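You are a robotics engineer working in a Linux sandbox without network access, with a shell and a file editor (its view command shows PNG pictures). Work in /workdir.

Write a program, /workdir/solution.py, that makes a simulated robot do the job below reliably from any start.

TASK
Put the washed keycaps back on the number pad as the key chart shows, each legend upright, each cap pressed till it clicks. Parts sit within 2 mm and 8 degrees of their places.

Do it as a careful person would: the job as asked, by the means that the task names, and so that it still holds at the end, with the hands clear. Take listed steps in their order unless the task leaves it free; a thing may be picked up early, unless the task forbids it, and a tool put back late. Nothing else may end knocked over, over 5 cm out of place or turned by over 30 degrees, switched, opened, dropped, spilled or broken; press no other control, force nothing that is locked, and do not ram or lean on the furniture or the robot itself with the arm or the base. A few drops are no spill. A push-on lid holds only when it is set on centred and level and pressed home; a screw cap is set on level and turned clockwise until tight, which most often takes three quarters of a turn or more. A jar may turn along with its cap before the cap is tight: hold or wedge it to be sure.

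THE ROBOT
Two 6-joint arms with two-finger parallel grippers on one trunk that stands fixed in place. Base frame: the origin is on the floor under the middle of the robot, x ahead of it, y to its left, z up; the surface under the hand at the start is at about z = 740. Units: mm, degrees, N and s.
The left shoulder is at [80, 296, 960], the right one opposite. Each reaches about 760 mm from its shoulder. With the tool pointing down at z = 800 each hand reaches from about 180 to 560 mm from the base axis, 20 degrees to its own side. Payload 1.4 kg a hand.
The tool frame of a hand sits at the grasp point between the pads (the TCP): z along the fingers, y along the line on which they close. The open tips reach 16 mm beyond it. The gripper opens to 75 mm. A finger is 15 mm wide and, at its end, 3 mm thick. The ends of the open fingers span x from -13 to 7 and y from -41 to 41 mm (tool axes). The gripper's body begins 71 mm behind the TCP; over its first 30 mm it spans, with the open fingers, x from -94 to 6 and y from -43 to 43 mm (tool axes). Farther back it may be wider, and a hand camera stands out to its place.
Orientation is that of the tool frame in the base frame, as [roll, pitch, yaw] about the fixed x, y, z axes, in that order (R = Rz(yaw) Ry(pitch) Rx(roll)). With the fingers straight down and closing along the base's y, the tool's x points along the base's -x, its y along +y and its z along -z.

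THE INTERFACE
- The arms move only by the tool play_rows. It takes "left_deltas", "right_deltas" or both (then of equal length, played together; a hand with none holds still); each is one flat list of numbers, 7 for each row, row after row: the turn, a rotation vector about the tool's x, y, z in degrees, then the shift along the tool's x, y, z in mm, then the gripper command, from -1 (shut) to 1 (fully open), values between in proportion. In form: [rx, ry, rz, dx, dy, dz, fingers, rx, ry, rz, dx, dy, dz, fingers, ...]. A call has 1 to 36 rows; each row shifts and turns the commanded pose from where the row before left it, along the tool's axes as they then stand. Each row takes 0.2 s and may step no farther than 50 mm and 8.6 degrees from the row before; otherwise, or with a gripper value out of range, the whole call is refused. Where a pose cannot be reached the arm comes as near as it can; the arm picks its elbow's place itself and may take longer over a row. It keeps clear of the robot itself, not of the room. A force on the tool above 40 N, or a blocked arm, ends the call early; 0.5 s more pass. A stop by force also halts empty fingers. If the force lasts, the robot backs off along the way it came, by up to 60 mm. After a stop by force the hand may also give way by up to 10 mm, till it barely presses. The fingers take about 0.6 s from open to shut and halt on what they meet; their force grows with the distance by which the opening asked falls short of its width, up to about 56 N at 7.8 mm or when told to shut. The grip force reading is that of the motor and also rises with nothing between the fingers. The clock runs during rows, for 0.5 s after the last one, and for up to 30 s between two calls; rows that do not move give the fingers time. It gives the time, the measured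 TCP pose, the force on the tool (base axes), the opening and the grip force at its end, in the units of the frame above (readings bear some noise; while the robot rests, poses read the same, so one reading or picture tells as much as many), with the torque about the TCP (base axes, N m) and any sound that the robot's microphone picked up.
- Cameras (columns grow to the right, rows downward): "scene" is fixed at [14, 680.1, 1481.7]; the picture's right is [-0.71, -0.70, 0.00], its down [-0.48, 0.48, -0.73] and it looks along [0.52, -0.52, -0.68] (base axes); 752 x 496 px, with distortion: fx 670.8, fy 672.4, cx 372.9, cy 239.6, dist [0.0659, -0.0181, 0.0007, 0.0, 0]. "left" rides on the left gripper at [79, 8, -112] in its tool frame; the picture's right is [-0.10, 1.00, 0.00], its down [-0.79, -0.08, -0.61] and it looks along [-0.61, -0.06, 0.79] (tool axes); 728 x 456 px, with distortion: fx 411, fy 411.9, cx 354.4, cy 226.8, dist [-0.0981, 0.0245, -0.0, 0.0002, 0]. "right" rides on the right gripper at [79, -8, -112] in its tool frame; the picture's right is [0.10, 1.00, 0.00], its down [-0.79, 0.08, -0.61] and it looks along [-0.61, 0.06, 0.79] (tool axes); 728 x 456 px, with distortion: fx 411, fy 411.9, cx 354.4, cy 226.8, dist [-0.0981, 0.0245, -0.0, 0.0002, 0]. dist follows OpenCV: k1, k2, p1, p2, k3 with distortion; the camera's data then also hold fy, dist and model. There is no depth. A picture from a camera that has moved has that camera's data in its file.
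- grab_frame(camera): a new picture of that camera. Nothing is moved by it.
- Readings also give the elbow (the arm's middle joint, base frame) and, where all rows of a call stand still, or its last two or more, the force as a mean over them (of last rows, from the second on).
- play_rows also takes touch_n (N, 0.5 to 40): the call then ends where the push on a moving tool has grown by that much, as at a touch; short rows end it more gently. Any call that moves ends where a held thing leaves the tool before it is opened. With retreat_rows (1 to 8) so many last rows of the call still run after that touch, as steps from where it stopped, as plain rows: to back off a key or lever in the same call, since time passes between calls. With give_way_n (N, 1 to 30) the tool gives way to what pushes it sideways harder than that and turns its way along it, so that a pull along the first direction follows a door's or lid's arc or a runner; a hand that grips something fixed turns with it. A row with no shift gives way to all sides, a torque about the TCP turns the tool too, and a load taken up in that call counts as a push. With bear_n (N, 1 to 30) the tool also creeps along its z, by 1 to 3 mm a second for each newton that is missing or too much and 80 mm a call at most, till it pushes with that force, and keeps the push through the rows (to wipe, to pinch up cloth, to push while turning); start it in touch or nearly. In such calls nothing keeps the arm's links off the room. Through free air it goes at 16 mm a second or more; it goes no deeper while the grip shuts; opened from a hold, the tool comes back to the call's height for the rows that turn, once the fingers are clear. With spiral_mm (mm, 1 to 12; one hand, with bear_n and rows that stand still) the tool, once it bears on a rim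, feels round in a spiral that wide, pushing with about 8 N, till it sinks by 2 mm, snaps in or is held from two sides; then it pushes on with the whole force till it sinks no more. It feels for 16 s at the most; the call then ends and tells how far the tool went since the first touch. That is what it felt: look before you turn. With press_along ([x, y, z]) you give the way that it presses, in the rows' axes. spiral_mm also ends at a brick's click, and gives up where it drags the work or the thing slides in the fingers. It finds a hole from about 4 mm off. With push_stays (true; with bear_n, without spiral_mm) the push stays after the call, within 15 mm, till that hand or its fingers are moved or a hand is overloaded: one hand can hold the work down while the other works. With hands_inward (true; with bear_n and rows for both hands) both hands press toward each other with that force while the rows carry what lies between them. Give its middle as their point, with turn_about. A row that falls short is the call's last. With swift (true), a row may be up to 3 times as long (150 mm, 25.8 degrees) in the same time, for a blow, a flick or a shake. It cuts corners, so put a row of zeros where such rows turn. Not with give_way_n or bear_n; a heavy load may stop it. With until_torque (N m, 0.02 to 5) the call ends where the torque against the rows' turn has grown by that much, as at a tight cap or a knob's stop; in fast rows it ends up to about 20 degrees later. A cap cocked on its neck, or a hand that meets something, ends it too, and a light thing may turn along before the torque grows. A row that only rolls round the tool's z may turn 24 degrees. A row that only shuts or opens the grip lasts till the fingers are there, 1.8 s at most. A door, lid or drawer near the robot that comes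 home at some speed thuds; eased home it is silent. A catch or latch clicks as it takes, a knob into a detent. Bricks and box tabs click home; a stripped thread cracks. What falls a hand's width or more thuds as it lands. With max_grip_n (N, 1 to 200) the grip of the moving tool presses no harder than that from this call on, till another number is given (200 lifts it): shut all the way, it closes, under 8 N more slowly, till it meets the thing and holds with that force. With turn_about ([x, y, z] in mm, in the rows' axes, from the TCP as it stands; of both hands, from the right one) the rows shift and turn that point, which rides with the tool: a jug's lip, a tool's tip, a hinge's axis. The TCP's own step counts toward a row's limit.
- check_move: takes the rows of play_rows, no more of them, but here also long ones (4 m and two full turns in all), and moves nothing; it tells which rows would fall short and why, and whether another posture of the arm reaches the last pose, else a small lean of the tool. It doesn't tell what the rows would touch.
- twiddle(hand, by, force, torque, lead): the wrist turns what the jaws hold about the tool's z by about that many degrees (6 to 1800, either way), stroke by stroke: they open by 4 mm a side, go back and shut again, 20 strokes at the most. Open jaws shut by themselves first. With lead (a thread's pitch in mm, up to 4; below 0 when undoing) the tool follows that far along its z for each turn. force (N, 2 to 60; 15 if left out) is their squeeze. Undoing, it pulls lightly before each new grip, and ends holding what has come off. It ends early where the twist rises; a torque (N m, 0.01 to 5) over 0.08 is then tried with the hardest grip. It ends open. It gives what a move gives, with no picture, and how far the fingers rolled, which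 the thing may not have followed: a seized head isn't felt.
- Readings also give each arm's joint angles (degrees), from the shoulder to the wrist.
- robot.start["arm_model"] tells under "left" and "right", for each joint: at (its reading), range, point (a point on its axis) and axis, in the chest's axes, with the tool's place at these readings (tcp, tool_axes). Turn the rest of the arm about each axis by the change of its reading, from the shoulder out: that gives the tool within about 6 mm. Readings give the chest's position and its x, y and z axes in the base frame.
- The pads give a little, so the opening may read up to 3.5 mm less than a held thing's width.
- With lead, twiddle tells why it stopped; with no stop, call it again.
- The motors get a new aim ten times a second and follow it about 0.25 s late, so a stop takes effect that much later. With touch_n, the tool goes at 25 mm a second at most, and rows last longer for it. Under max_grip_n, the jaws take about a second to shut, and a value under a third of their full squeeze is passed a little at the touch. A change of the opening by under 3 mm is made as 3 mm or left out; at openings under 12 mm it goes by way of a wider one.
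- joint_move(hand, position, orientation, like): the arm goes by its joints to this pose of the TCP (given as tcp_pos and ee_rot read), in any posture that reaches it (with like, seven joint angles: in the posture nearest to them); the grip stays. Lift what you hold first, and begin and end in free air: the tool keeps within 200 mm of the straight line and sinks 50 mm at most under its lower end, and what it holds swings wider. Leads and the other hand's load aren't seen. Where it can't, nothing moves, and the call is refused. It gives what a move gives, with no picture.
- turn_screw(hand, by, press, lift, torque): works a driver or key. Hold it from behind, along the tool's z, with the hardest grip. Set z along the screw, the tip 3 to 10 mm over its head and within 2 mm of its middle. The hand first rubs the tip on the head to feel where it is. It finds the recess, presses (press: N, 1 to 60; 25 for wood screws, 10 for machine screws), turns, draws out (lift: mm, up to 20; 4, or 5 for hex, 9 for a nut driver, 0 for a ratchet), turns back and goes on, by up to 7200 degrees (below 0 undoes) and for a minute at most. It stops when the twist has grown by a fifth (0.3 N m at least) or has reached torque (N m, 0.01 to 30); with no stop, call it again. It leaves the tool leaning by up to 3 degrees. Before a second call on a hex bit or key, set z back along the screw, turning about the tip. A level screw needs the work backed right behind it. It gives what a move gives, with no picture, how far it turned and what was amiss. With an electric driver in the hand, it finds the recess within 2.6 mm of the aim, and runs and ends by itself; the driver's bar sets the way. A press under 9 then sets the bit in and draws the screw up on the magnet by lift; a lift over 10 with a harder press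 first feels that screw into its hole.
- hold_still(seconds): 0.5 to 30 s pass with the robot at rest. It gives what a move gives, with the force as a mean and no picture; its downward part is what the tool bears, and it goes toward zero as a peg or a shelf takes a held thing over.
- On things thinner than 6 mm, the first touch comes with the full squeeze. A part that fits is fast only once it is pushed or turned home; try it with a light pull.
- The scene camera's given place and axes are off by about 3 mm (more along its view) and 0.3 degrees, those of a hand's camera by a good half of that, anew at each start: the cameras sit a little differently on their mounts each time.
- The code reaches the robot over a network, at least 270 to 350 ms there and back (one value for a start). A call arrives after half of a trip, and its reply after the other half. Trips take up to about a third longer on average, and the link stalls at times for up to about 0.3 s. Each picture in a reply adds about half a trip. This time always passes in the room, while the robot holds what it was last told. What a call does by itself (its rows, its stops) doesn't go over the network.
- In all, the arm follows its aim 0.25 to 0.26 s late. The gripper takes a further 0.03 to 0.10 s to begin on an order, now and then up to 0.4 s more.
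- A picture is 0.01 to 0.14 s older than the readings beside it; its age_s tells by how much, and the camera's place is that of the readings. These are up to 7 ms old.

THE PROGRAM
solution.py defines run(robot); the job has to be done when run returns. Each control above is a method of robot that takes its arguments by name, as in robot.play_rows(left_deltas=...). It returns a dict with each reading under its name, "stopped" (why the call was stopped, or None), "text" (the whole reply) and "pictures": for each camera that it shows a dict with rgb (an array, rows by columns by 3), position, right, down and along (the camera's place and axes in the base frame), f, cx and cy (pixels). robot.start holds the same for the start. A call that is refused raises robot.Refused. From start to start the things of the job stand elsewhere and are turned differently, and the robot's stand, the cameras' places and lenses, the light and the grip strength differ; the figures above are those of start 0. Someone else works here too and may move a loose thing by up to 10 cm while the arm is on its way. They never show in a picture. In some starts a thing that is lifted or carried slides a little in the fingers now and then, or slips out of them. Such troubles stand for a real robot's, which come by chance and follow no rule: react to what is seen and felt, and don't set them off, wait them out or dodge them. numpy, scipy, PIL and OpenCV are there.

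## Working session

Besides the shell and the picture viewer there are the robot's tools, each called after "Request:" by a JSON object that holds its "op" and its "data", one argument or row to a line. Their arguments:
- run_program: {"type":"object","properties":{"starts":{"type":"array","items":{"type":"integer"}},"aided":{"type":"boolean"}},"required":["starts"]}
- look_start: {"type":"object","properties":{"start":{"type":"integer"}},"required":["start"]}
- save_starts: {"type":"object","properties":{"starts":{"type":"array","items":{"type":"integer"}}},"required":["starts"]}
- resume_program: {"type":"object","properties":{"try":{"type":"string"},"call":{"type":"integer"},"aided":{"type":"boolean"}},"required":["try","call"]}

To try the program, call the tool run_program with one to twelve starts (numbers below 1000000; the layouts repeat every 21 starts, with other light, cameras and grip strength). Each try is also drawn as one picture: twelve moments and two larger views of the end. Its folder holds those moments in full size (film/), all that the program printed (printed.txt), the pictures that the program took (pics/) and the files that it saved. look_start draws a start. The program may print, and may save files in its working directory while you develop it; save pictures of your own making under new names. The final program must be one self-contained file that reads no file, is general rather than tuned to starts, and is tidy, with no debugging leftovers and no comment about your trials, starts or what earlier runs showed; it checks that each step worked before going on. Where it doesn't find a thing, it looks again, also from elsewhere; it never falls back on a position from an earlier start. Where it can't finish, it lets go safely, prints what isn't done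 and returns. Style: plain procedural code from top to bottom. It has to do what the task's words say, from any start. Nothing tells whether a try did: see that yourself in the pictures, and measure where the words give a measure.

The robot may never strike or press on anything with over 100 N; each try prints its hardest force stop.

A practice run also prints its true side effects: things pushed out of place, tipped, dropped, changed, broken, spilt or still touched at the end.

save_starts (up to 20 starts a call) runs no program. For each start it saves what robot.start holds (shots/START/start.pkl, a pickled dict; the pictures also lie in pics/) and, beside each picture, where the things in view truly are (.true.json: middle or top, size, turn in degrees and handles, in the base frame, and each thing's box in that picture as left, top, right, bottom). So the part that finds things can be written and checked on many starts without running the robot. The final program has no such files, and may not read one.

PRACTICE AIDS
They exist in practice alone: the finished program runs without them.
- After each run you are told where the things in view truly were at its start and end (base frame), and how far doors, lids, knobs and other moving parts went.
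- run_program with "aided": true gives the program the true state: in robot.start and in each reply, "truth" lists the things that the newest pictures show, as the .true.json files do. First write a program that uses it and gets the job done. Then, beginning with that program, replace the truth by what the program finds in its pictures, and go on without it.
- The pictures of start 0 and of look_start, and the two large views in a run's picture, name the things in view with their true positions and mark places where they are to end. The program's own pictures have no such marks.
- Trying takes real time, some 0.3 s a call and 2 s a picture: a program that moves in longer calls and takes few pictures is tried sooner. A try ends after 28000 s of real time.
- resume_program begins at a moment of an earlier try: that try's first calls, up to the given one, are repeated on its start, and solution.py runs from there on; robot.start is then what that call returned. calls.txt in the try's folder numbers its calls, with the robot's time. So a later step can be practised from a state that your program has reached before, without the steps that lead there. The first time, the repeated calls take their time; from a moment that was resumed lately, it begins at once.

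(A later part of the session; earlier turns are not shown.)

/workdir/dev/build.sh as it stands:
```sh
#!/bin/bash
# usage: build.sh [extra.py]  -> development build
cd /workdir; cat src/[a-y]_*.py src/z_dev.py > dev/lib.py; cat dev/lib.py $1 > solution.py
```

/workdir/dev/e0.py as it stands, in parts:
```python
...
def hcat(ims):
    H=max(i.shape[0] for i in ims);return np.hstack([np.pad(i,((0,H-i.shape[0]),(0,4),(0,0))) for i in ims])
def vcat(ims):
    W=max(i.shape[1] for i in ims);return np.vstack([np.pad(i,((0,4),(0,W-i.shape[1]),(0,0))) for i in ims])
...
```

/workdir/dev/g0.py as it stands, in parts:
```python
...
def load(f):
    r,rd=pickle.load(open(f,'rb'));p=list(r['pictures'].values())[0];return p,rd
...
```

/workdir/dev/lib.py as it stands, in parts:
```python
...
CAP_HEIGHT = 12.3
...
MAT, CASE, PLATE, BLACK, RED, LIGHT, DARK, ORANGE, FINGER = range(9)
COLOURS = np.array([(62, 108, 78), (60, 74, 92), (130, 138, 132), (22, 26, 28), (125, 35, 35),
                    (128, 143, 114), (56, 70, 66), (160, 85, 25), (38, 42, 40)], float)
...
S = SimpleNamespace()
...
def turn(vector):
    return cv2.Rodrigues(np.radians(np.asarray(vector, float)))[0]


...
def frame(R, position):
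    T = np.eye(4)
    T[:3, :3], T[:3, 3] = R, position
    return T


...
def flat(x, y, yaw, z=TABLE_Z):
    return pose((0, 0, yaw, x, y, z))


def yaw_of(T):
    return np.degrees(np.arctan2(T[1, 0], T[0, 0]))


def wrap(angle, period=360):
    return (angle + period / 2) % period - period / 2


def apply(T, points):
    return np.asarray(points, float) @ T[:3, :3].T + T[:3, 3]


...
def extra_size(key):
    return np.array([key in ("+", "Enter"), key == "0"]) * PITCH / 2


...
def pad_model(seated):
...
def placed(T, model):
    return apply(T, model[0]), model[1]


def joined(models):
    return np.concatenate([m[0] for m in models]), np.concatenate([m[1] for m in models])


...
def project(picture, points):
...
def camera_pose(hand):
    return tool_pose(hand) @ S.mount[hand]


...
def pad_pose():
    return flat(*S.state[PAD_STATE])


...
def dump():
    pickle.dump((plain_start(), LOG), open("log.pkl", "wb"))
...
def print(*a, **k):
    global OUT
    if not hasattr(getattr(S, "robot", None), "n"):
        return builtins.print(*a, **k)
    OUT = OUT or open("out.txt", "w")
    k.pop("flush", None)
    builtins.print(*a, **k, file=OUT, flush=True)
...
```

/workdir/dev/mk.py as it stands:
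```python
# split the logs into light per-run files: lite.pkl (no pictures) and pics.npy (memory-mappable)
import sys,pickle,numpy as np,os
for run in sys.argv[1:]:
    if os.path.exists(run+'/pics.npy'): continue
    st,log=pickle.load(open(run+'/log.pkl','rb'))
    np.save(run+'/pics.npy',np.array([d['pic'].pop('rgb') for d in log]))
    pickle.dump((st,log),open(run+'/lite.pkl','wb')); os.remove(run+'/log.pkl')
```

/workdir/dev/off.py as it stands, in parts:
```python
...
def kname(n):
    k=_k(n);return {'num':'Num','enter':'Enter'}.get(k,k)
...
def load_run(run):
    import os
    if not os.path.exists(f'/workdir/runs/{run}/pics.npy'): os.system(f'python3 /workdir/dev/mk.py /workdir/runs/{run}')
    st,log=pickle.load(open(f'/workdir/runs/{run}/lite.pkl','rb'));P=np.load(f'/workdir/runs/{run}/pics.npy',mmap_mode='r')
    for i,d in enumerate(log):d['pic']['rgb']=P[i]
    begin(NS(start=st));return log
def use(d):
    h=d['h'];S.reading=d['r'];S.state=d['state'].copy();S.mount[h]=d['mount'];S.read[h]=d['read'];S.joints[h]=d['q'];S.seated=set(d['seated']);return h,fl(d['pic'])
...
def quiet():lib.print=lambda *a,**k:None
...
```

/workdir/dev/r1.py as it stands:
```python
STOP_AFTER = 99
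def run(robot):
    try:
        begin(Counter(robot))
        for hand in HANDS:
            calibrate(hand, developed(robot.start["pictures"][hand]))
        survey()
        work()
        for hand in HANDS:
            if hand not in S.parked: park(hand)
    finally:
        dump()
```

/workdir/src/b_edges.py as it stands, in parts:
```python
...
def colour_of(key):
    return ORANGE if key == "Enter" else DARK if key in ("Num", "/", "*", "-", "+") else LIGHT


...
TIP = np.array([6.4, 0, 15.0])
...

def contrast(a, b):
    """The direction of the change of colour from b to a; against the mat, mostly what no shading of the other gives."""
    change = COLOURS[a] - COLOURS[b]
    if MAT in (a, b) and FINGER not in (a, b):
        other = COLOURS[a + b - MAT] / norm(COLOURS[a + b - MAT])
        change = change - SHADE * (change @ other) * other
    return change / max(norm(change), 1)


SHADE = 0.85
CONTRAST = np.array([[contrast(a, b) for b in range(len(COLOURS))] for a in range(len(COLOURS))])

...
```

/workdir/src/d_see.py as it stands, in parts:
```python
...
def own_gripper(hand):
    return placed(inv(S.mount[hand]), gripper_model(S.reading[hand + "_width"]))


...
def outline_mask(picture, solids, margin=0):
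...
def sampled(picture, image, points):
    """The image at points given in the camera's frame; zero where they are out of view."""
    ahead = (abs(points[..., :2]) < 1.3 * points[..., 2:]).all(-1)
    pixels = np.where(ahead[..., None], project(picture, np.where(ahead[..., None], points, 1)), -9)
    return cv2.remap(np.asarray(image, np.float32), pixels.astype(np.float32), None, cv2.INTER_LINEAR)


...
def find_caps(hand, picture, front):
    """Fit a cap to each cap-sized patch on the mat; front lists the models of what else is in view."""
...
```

```bash
cd /workdir && python3 - <<'E'
p='src/b_edges.py'; s=open(p).read()
a=s.index('def contrast(a, b):'); b=s.index('CONTRAST = ')
s=s[:a]+'''def contrast(a, b):
    """The direction of the change of colour from b to a; against the mat, without what shading would give."""
    change, other = COLOURS[a] - COLOURS[b], a + b - MAT
    if MAT in (a, b) and other != FINGER:
        shaded, part = (COLOURS[MAT], 1) if other in (LIGHT, ORANGE) else (COLOURS[other], 0.85)
        change = change - part * shaded * (change @ shaded) / (shaded @ shaded)
    return change / max(norm(change), 1)


'''+s[b:]
open(p,'w').write(s)
E
bash dev/build.sh dev/r1.py; cat > dev/b5.py <<'E'
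import sys,re; sys.path.insert(0,'dev')
from off import *
quiet()
ref=pickle.load(open('dev/ref.pkl','rb'));run=None;rows=[]
for r in ref:
    if r['run']!=run:run=r['run'];log=load_run(run)
    d=log[r['push']];tip=apply(inv(d['mount']@r['T']),TIP)
    c=log[r['closed']] if r['closed'] is not None else d
    rows.append((tip[2],tip[0],r['w'],c['r'][c['h']+'_finger_force'],int(run[-1]),colour_of(r['key'])))
a=np.array(sorted(rows))
for i in range(0,len(a),4):print(' | '.join('h%.1f x%4.1f w%+.1f F%.0f s%d c%d'%tuple(x) for x in a[i:i+4]))
print(np.polyfit(a[:,0],a[:,2],1),np.std(a[:,2]-np.polyval(np.polyfit(a[:,0],a[:,2],1),a[:,0])))
E
python3 dev/b5.py
```

```text
h7.7 x 0.5 w+0.9 F23 s1 c7 | h7.7 x 2.0 w+0.9 F24 s1 c6 | h8.1 x 1.1 w+0.5 F23 s8 c6 | h8.2 x 2.7 w+0.6 F23 s5 c7
h8.2 x 2.1 w+0.4 F25 s4 c6 | h8.3 x 1.0 w+0.6 F21 s6 c6 | h8.3 x-0.1 w+0.6 F24 s1 c6 | h8.4 x 2.0 w+0.4 F25 s8 c6
h8.5 x 3.0 w+0.5 F24 s8 c6 | h8.5 x 0.6 w+0.5 F26 s2 c6 | h8.6 x 0.5 w+0.4 F21 s6 c6 | h8.6 x 0.1 w+0.3 F23 s1 c6
h8.7 x-0.4 w+0.4 F24 s4 c6 | h8.7 x 0.7 w+0.4 F23 s5 c6 | h8.8 x 1.2 w+0.3 F21 s1 c6 | h8.9 x 1.7 w+0.2 F26 s6 c7
h8.9 x 0.8 w+0.3 F24 s1 c6 | h8.9 x 0.7 w+0.2 F21 s2 c6 | h9.0 x-0.7 w+0.2 F20 s6 c6 | h9.0 x 1.6 w+0.2 F24 s8 c6
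h9.1 x-0.6 w-0.0 F23 s1 c6 | h9.1 x 0.9 w+0.3 F23 s1 c5 | h9.1 x-1.2 w+0.2 F22 s5 c5 | h9.1 x 1.0 w+0.3 F23 s1 c6
h9.1 x 1.5 w+0.2 F23 s5 c6 | h9.2 x-2.2 w+0.3 F22 s1 c6 | h9.2 x-0.3 w+0.3 F22 s1 c6 | h9.3 x-0.9 w-0.0 F23 s1 c6
h9.3 x 0.2 w+0.1 F24 s8 c6 | h9.3 x-0.1 w-0.0 F24 s1 c5 | h9.4 x 1.9 w+0.1 F24 s8 c6 | h9.4 x-0.7 w-0.0 F23 s1 c5
h9.4 x 1.9 w-0.1 F21 s6 c6 | h9.4 x-0.3 w-0.1 F21 s2 c6 | h9.5 x-0.4 w-0.1 F22 s2 c6 | h9.6 x 0.3 w-0.1 F22 s6 c5
h9.7 x-2.8 w-0.1 F22 s2 c5 | h9.7 x 1.7 w-0.1 F23 s5 c6 | h9.7 x-0.3 w-0.1 F21 s6 c5 | h9.7 x 0.0 w-0.1 F22 s2 c6
h9.7 x-0.1 w-0.1 F23 s2 c6 | h9.7 x-0.6 w-0.1 F22 s6 c5 | h9.8 x 1.8 w+0.1 F23 s5 c6 | h9.8 x-1.3 w-0.1 F23 s5 c5
h9.8 x-0.1 w-0.1 F22 s6 c6 | h9.8 x 2.1 w-0.1 F22 s2 c6 | h9.8 x-0.1 w-0.0 F25 s1 c5 | h9.8 x 1.3 w-0.4 F22 s2 c6
h9.8 x-2.4 w+0.0 F22 s1 c5 | h9.9 x-0.1 w-0.3 F24 s1 c5 | h9.9 x-0.5 w-0.1 F22 s6 c5 | h10.0 x-1.5 w-0.3 F22 s6 c5
h10.1 x-2.9 w-0.0 F23 s1 c5 | h10.1 x-1.1 w+0.1 F23 s5 c5 | h10.2 x-1.2 w-0.4 F22 s2 c5 | h10.2 x-1.8 w-0.3 F23 s6 c5
h10.2 x-0.2 w-0.3 F23 s6 c5 | h10.2 x-0.7 w-0.1 F22 s6 c5 | h10.3 x-2.0 w-0.3 F22 s5 c5 | h10.6 x-0.9 w-0.3 F26 s1 c5
h10.8 x 0.3 w-0.3 F25 s1 c5 | h10.8 x-1.2 w-0.5 F26 s1 c5
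[-0.4   3.86] 0.11262876681516945
```

```bash
cd /workdir && cat > dev/b6.py <<'E'
import sys; sys.path.insert(0,'dev')
from off import *
from multiprocessing import Pool
quiet()
def face(p,T):
    steps=(23.5-np.arange(48))/4
    pts=apply(T,np.dstack([*np.meshgrid(steps,steps,indexing="ij"),np.full((48,48),CAP_HEIGHT)]))
    px=project(p,pts);return sampled(p,p['rgb'].mean(2),pts),np.c_[px[25,24]-px[24,24],px[24,25]-px[24,24]]
def job(run):
    log=load_run(run);res=[];held=None
    for i,d in enumerate(log):
        r=d['r'];h=d['h']
        if r[h+'_finger_force']>12:
            if held and r[h+'_width']>9 and held[3]<3:
                h,p=use(d);res.append(dict(run=run,call=d['call'],key=held[0],q=held[1],held=1,f=face(p,held[2])));held[3]+=1
            continue
        held=None
        if i%2 and not(i+1<len(log) and log[i+1]['r'][h+'_finger_force']>12):continue
        h,p=use(d);cam=camera_pose(h)
        front=[own_gripper(h),placed(inv(cam)@pad_pose(),pad_model(S.seated))];hid=outline_mask(p,joined(front)[0])
        for s in find_caps(h,p,front):
            W=cam@s.T;t=min([t for t in d['truth'] if 'keycap' in t['name']],key=lambda t:norm(W[:2,3]-t['centre'][:2]),default=None)
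            if t is None or norm(W[:2,3]-t['centre'][:2])>10 or not s.whole:continue
            key=kname(t['name']);tw=wrap(t['yaw']+90-yaw_of(W));q=round(tw/90)%4
            if t['tilt']>5:key=None
            elif abs(wrap(tw,90))>15:continue
            if key and (colour_of(key)!=colour_of(s.kind) or extra_size(key).any()!=extra_size(s.kind).any()):continue
            T=s.T
            res.append(dict(run=run,call=d['call'],key=key,kind=s.kind,q=q,held=0,f=face(p,T),dist=norm(T[:3,3])))
            tip=apply(inv(S.mount[h]@T),TIP)
            if key and norm(tip-(0,0,9))<5:
                y=yaw_of(inv(S.mount[h]@T));k=round(wrap(y-180)/90)
                g=inv(S.mount[h]@T@flat(0,0,90*k,0));tip=apply(g,TIP);R=turn((0,0,-wrap(yaw_of(g)-180)))@g[:3,:3]
                held=[key,q,inv(flat(0,0,90*k,0)@frame(R,(tip[0],0,tip[2])-R@TIP)@S.mount[h]),0]
    return res
R=sum(Pool(2).map(job,['023_start%d'%s for s in (1,2,4,5,6,8)]+['021_start1','021_start2'],1),[])
pickle.dump(R,open('dev/faces.pkl','wb'));print(len(R),sum(r['held'] for r in R),sum(r['key'] is None for r in R))
E
time OMP_NUM_THREADS=1 python3 dev/b6.py; cat > dev/b7.py <<'E'
import sys; sys.path.insert(0,'dev')
from off import *
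R=pickle.load(open('dev/faces.pkl','rb'));H=[r for r in R if r['held']];rng=np.random.default_rng(0)
ims=[]
for k in ['.','9','8','0','7','*','-','Num']:
    c=[r for r in H if r['key']==k]
    ims.append(hcat([cv2.cvtColor(cv2.resize(np.clip(np.rot90(c[i]['f'][0],-c[i]['q'])/c[i]['f'][0].max()*255,0,255).astype('u1'),(72,72)),cv2.COLOR_GRAY2BGR) for i in np.linspace(0,len(c)-1,14).astype(int)]))
cv2.imwrite('dev/v.png',vcat(ims))
E
rm -f dev/v.png; python3 dev/b7.py
```

```text
1983 358 1
real	0m59.414s
user	1m54.585s
sys	0m1.540s
Traceback (most recent call last):
  File "/workdir/dev/b7.py", line 7, in <module>
    ims.append(hcat([cv2.cvtColor(cv2.resize(np.clip(np.rot90(c[i]['f'][0],-c[i]['q'])/c[i]['f'][0].max()*255,0,255).astype('u1'),(72,72)),cv2.COLOR_GRAY2BGR) for i in np.linspace(0,len(c)-1,14).astype(int)]))
                                                              ~^^^
IndexError: list index out of range
```

View /workdir/dev/v.png

```text
The path /workdir/dev/v.png does not exist. Please provide a valid path.
```

```bash
cd /workdir && wc -l src/*.py && cat src/a_geom.py && cat src/c_motion.py
```

```text
  141 src/a_geom.py
  202 src/b_edges.py
  239 src/c_motion.py
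  134 src/d_see.py
   79 src/e_legend.py
  170 src/f_world.py
  182 src/g_plan.py
  286 src/h_act.py
   58 src/z_dev.py
 1491 total
"""Put the keycaps back on the number pad, guided by the hand cameras.

Units are mm and degrees. Poses are 4 x 4 matrices. A cap's frame sits in the middle
of its underside, x towards the top of its legend; the pad's frame sits on the table
under the middle of the keys, x towards the maker's name.
"""
from types import SimpleNamespace

import cv2
import numpy as np
from numpy.linalg import inv, norm
from scipy.ndimage import gaussian_filter1d, maximum_filter1d
from scipy.optimize import linear_sum_assignment

TABLE_Z = 740.0
PITCH = 19.05
PLATE_Z = 16.0
STEM_TOP = 28.3
SEAT_Z = 24.0
CAP_HEIGHT = 12.3

# The key chart: row (towards the back) and column (towards the left), in key pitches.
CHART = {"Num": (2, 1.5), "/": (2, 0.5), "*": (2, -0.5), "-": (2, -1.5),
         "7": (1, 1.5), "8": (1, 0.5), "9": (1, -0.5), "+": (0.5, -1.5),
         "4": (0, 1.5), "5": (0, 0.5), "6": (0, -0.5),
         "1": (-1, 1.5), "2": (-1, 0.5), "3": (-1, -0.5), "Enter": (-1.5, -1.5),
         "0": (-2, 1), ".": (-2, -0.5)}

MAT, CASE, PLATE, BLACK, RED, LIGHT, DARK, ORANGE, FINGER = range(9)
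COLOURS = np.array([(62, 108, 78), (60, 74, 92), (130, 138, 132), (22, 26, 28), (125, 35, 35),
                    (128, 143, 114), (56, 70, 66), (160, 85, 25), (38, 42, 40)], float)

HANDS = ("left", "right")
JOINTS = [0, 1, 3, 4, 5, 6]
FRICTION = np.array([0.46, 1.4, 0.5, 0.7, 0.64, 0.6])
SHOULDER_OUT, UPPER_ARM, FOREARM, WRIST_LINK, WRIST, STRAIGHT_ELBOW = 20, 264, 252.2, 74, (-44, 0, -166.25), 13.76
MOUNT = {"left": (-28.46, -31.36, 91.76, 79, 8, -112), "right": (-30.59, -27.72, 81.1, 79, -8, -112)}

S = SimpleNamespace()


# ---------------------------------------------------------------- poses

def turn(vector):
    return cv2.Rodrigues(np.radians(np.asarray(vector, float)))[0]


def turn_vector(R):
    sine = np.array([R[2, 1] - R[1, 2], R[0, 2] - R[2, 0], R[1, 0] - R[0, 1]]) / 2
    size, cosine = norm(sine), (np.trace(R) - 1) / 2
    if cosine < -0.99:
        return np.degrees(cv2.Rodrigues(np.ascontiguousarray(R))[0].ravel())
    return np.degrees(sine * (np.arctan2(size, cosine) / size if size > 1e-9 else 1))


def frame(R, position):
    T = np.eye(4)
    T[:3, :3], T[:3, 3] = R, position
    return T


def pose(six):
    return frame(turn(six[:3]), six[3:])


def six(T):
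    return np.r_[turn_vector(T[:3, :3]), T[:3, 3]]


def shift(x, y, z):
    return frame(np.eye(3), (x, y, z))


def flat(x, y, yaw, z=TABLE_Z):
    return pose((0, 0, yaw, x, y, z))


def yaw_of(T):
    return np.degrees(np.arctan2(T[1, 0], T[0, 0]))


def wrap(angle, period=360):
    return (angle + period / 2) % period - period / 2


def apply(T, points):
    return np.asarray(points, float) @ T[:3, :3].T + T[:3, 3]


def difference(A, B):
    """The turn and the shift, in the outer frame, that take pose B to pose A."""
    return np.r_[turn_vector(A[:3, :3] @ B[:3, :3].T), A[:3, 3] - B[:3, 3]]


def moved(T, change):
    return frame(turn(change[:3]) @ T[:3, :3], T[:3, 3] + change[3:])


# ---------------------------------------------------------------- arm kinematics

def forward(hand, q):
    """The tool's pose at joint angles q, and its change for a degree of each joint."""
    model = S.robot.start["arm_model"][hand]
    R, t, points, axes = np.eye(3), np.array(S.robot.start["chest position"]), [], []
    for angle, i in zip(q, JOINTS):
        axis, point = np.array(model["axis"][i]), np.array(model["point"][i])
        axis /= norm(axis)
        points.append(R @ point + t)
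        axes.append(R @ axis)
        step = turn(axis * (angle - model["at"][i]))
        t, R = t + R @ (point - step @ point), R @ step
    u, _, v = np.linalg.svd(R @ np.array(model["tool_axes"]).T)
    T = frame(u @ v, R @ model["tcp"] + t)
    return T, np.c_[axes, np.radians(np.cross(axes, T[:3, 3] - points))].T


def arm_base(hand):
    return np.add(S.robot.start["chest position"], S.robot.start["arm_model"][hand]["point"][0]) * (1, 1, 0)


def inverse(hand, T):
    """Joint angles for a tool pose, elbow up. Beyond its reach the arm points at the pose."""
    mirror = 1 if hand == "left" else -1
    wrist = apply(T, WRIST) - arm_base(hand)
    heading = np.degrees(np.arctan2(wrist[1], wrist[0]))
    M = turn((0, 0, -heading)) @ T[:3, :3] * (-1, 1, -1)
    pitch, side, roll = np.arctan2(M[0, 2], M[2, 2]), -np.arcsin(M[1, 2]), np.arctan2(M[1, 0], M[1, 1])
    out = norm(wrist[:2]) + WRIST_LINK * np.sin(pitch) - SHOULDER_OUT
    up = wrist[2] + WRIST_LINK * np.cos(pitch) - S.robot.start["chest position"][2]
    bend = np.arccos(np.clip((out ** 2 + up ** 2 - UPPER_ARM ** 2 - FOREARM ** 2) / (2 * UPPER_ARM * FOREARM), -1, 1))
    lean = np.arctan2(out, up) - np.arctan2(FOREARM * np.sin(bend), UPPER_ARM + FOREARM * np.cos(bend))
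    lean, bend, pitch, side, roll = np.degrees([lean, bend, pitch, side, roll])
    bend += STRAIGHT_ELBOW
    return np.array([-mirror * heading, lean, bend, 180 + pitch - lean - bend, 90 + mirror * side, mirror * roll])


def read_pose(reply, hand):
    roll, pitch, yaw = reply[hand + "_ee_rot"]
    return frame(turn((0, 0, yaw)) @ turn((0, pitch, 0)) @ turn((roll, 0, 0)), reply[hand + "_tcp_pos"])


# ---------------------------------------------------------------- where the hands truly are

# Per arm the filter holds: four joint offsets that turn the tool, an offset of its place in the base
# and in the tool frame, five terms that vary with posture, and a local rest that fades as the arm moves.
ARM_SPREAD = np.r_[0.8, 3.5, 3.5, 3.5, [4] * 6, [2] * 5]
LOCAL_SPREAD = np.array([0.35, 0.35, 0.35, 1.5, 1.5, 1.5])
ARM_STATE = {"left": slice(0, 21), "right": slice(21, 42)}
LOCAL_STATE = {"left": slice(15, 21), "right": slice(36, 42)}
PAD_STATE = slice(42, 45)


def error_terms(hand, q):
    """How the filter's state turns and shifts the tool at joint angles q."""
    T, J = forward(hand, q)
    terms = np.zeros((6, 45))
    arm = terms[:, ARM_STATE[hand]]
    arm[:3, :4] = J[:3, [0, 3, 4, 5]]
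    arm[3:, 4:15] = np.c_[np.eye(3), T[:3, :3] - S.home[hand][0][:3, :3], (J - S.home[hand][1])[3:, :5]]
    arm[:, 15:] = np.eye(6)
    return terms


def pose_at(hand, q):
    """Where the tool truly stands at the joint readings q."""
    return moved(forward(hand, q)[0], error_terms(hand, q) @ S.state)


def tool_pose(hand):
    return moved(S.read[hand], error_terms(hand, S.joints[hand]) @ S.state)


def camera_pose(hand):
    return tool_pose(hand) @ S.mount[hand]


def joints_for(hand, T):
    """The joint readings at which the tool truly stands at T."""
    q = inverse(hand, T)
    for _ in range(2):
        q = inverse(hand, moved(T, -error_terms(hand, q) @ S.state))
    return q


def pad_pose():
    return flat(*S.state[PAD_STATE])


def learn(hand, seen, on_pad=False):
    """Update the filter from a fitted thing that lies flat on the table, or from the pad as a landmark."""
    tool = tool_pose(hand)
    found = tool @ S.mount[hand] @ seen.T
    expected = pad_pose() if on_pad else flat(found[0, 3], found[1, 3], yaw_of(found))
    terms = error_terms(hand, S.joints[hand])
    terms[3:] += np.radians(np.cross(terms[:3].T, found[:3, 3] - tool[:3, 3])).T
    terms[[3, 4, 2], PAD_STATE] = -np.eye(3)
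    axes = np.kron(np.eye(2), found[:3, :3])
    floor = np.diag(np.square([0.15] * 3 + [0.2] * 3 if on_pad else [2] * 3 + [0.5] * 3))
    noise = axes @ inv(seen.information + 1e-4 * np.eye(6)) @ axes.T * 0.6 + floor
    rows = slice(None) if on_pad else [0, 1, 5]
    terms, noise, error = terms[rows], noise[rows][:, rows], difference(expected, found)[rows]
    if error @ np.linalg.solve(terms @ S.doubt @ terms.T + noise, error) > 35:
        print("      SURPRISE", on_pad, error)  #DEV
        if not on_pad:
            return
        S.doubt[PAD_STATE, PAD_STATE] += np.diag(np.square([50, 50, 20]))
    gain = S.doubt @ terms.T @ inv(terms @ S.doubt @ terms.T + noise)
    S.state = S.state + gain @ error
    S.doubt = S.doubt - gain @ terms @ S.doubt
    S.doubt = (S.doubt + S.doubt.T) / 2


def take_pose(hand, T, q):
    """Note a new reading of the tool's pose; what was learnt locally fades with the way gone."""
    at, J = forward(hand, q)
    q = q + np.linalg.solve(J, difference(T, at))
    keep, local = np.exp(-(norm(q - S.joints[hand]) + 0.2) / 25), LOCAL_STATE[hand]
    S.state[local] *= keep
    S.doubt[local] *= keep
    S.doubt[:, local] *= keep
    S.doubt[local, local] += np.diag((1 - keep ** 2) * LOCAL_SPREAD ** 2)
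    S.read[hand], S.joints[hand] = T, q


def take_reading(reply):
    S.reading = reply
    for hand in HANDS:
        take_pose(hand, read_pose(reply, hand), np.array(reply[hand + "_joint angles"])[JOINTS])


def begin(robot):
    S.robot, S.reading = robot, robot.start
    S.read = {hand: read_pose(robot.start, hand) for hand in HANDS}
    S.joints = {hand: np.array(robot.start[hand + "_joint angles"])[JOINTS] for hand in HANDS}
    S.aim, S.aim_joints = dict(S.read), dict(S.joints)
    S.opening = {hand: S.reading[hand + "_width"] for hand in HANDS}
    S.mount = {hand: pose(MOUNT[hand]) for hand in HANDS}
    S.calibrated, S.fresh = {hand: 0 for hand in HANDS}, {hand: 0 for hand in HANDS}
    S.seated, S.caps, S.held, S.pad_found = set(), [], None, False
    S.misses = {key: 0 for key in KEYS}
    S.bare, S.parked = np.zeros(MAP.shape[:2], bool), set()
    S.unknown, S.views = search_area(), survey_views()
    S.home = {hand: forward(hand, (0, 40, 80, 40, 90, 0)) for hand in HANDS}
    S.state = np.zeros(45)
    S.doubt = np.diag(np.r_[ARM_SPREAD, LOCAL_SPREAD, ARM_SPREAD, LOCAL_SPREAD, 100, 100, 20] ** 2)


# ---------------------------------------------------------------- moving

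LIFTING, WRIST_JOINTS = [1, 3], [3, 4, 5]


def send(hand, aims, **options):
    """Aim the joints at a list of angles, a row each; an entry may also be a new opening. Gives what was heard."""
    S.parked.discard(hand)
    S.fresh[hand] -= 1
    rows = []
    for aim in aims:
        if np.ndim(aim) == 0:
            S.opening[hand], aim = aim, S.aim_joints[hand]
        step = six(inv(S.aim[hand]) @ forward(hand, aim)[0])
        parts = int(max(norm(step[:3]) / 7.5, norm(step[3:]) / 40)) + 1
        for between in np.linspace(S.aim_joints[hand], aim, parts + 1)[1:]:
            T = forward(hand, between)[0]
            rows.append([*six(inv(S.aim[hand]) @ T), min(S.opening[hand] / 37.5 - 1, 1)])
            S.aim[hand] = T
        S.aim_joints[hand] = aim
    heard = ""
    for first in range(0, len(rows), 36):
        take_reading(S.robot.play_rows(**{hand + "_deltas": np.ravel(rows[first:first + 36]).tolist()}, **options))
        heard += " ".join(line for line in S.reading["text"].splitlines() if line.startswith("heard"))
        if S.reading["stopped"]:
            S.aim[hand], S.aim_joints[hand], S.fresh[hand] = S.read[hand], S.joints[hand], 0
            break
    trace(hand, len(rows))  #DEV
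    return heard


def renew_aim(hand):
    """Send the arm to where it stands, so that its commanded pose is known exactly."""
    try:
        reply = S.robot.joint_move(hand=hand, position=S.reading[hand + "_tcp_pos"],
                                   orientation=S.reading[hand + "_ee_rot"])
    except S.robot.Refused:
        print("      RENEW REFUSED")  #DEV
        return
    S.aim[hand], S.aim_joints[hand], S.fresh[hand] = S.read[hand], S.joints[hand], 40
    take_reading(reply)


def play(hand, path):
    """Lead the joints through a list of angles with their friction made up for, and leave them slack."""
    aims, side = [], np.zeros(6)
    for before, q in zip([S.joints[hand]] + path, path):
        side = np.clip(side + (q - before) / 0.1, -1, 1)
        aims.append(q + side * FRICTION)
    send(hand, aims + aims[-1:] + path[-1:])


def grip_pose(tilt, ahead, height):
    """The tool's pose over a point: leaning outwards, the fingers' lowest corners so far ahead and above."""
    R = turn((0, 180 - tilt, 0))
    return frame(R, (ahead, 0, height) - R @ TIP)


def eased(start, end, count):
    return [start + (end - start) * (1 - np.cos(a)) / 2 for a in np.linspace(0, np.pi, count + 1)[1:]]


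def tip_error(hand, q, T):
    return difference(T @ shift(*TIP), pose_at(hand, q) @ shift(*TIP))


def solved(hand, q, T, joints, scale=np.diag([0.02, 0.02, 0.2, 1, 1, 1])):
    """The angles that, from q and by these joints alone, bring the fingertips nearest to where they are at T."""
    q = q.copy()
    for _ in range(3):
        q[joints] += np.linalg.lstsq(scale @ forward(hand, q)[1][:, joints], scale @ tip_error(hand, q, T))[0]
    return q


def raised(hand, q, height):
    return solved(hand, q, shift(0, 0, height) @ pose_at(hand, q), LIFTING)


def rise(hand, height):
    play(hand, [raised(hand, S.joints[hand], height * part) for part in (0.04, 0.1, 0.2, 0.35, 0.6, 1)])


def settle(hand, q, height):
    """Come down on to joint angles q from this height."""
    top = raised(hand, q, height)
    short = pose_at(hand, top)[2, 3] - tool_pose(hand)[2, 3]
    start = [raised(hand, S.joints[hand], short)] if short > 0 else []
    play(hand, start + [top + (q - top) * part for part in (0, 0, 0.35, 0.65, 0.87, 1)])
    print("      miss", S.joints[hand] - q)  #DEV


def reach(hand, T, height, tolerance):
    """Bring the fingertips to within a tolerance of a pose: ahead, aside and in height.

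    The joints stick and slip, so as few as will do are used: kicks of the wrist, or else a new descent."""
    scale = np.kron(np.eye(2), turn((0, 0, -yaw_of(T)))) / np.r_[3, 3, 2, tolerance][:, None]
    error = lambda q: abs(scale @ tip_error(hand, q, T)).max()
    kick, step = np.ones(6), np.zeros(6)
    for attempt in range(8):
        q, allowed = S.joints[hand], 1 + 0.06 * attempt
        print("      reach", scale @ tip_error(hand, q, T))  #DEV
        if error(q) < allowed or attempt and S.reading["stopped"]:
            return
        last, step = step, solved(hand, q, T, WRIST_JOINTS, scale) - q
        if error(q + step) < allowed - 0.25 and abs(step[3:5]).max() < 1.2:
            step[abs(step) < 0.08] = 0
            kick = np.where(step * last > 0.5 * last ** 2, kick + 0.15, 1)
            send(hand, [q + step + np.sign(step) * kick * FRICTION] * 3 + [q + step])
        else:
            goal, step = solved(hand, q, T, [1] + WRIST_JOINTS, scale), np.zeros(6)
            settle(hand, goal if error(goal) < 0.75 else joints_for(hand, T), height)


def lower(hand, T, beyond):
    """Go straight down to a pose and aim so far beyond it, so that what is met is pressed lightly."""
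    q, end = S.joints[hand], solved(hand, S.joints[hand], T, LIFTING)
    past = raised(hand, end, -beyond)
    path = eased(q, end, 8)[1:-1] + [end + (past - end) * part for part in (0, 0.3, 0.6, 1, 1)]
    return send(hand, [p + np.sign(past - q) * FRICTION for p in path])


def push(hand, T, depth):
    """Aim the tool far below a pose where it is held up; the joints' spring gives 1 N for every 3 mm."""
    down = joints_for(hand, T) - joints_for(hand, shift(0, 0, 10) @ T)
    down[[0, 4, 5]] = 0
    return send(hand, np.linspace(S.aim_joints[hand], S.joints[hand] + down * depth / 10 + np.sign(down) * FRICTION, 5)[[1, 2, 3, 4, 4]])


def ease_off(hand):
    """Take the push off the tool, so that it stays where it is when the fingers open."""
    send(hand, [(S.aim_joints[hand] + S.joints[hand]) / 2, S.joints[hand], S.joints[hand]])
```

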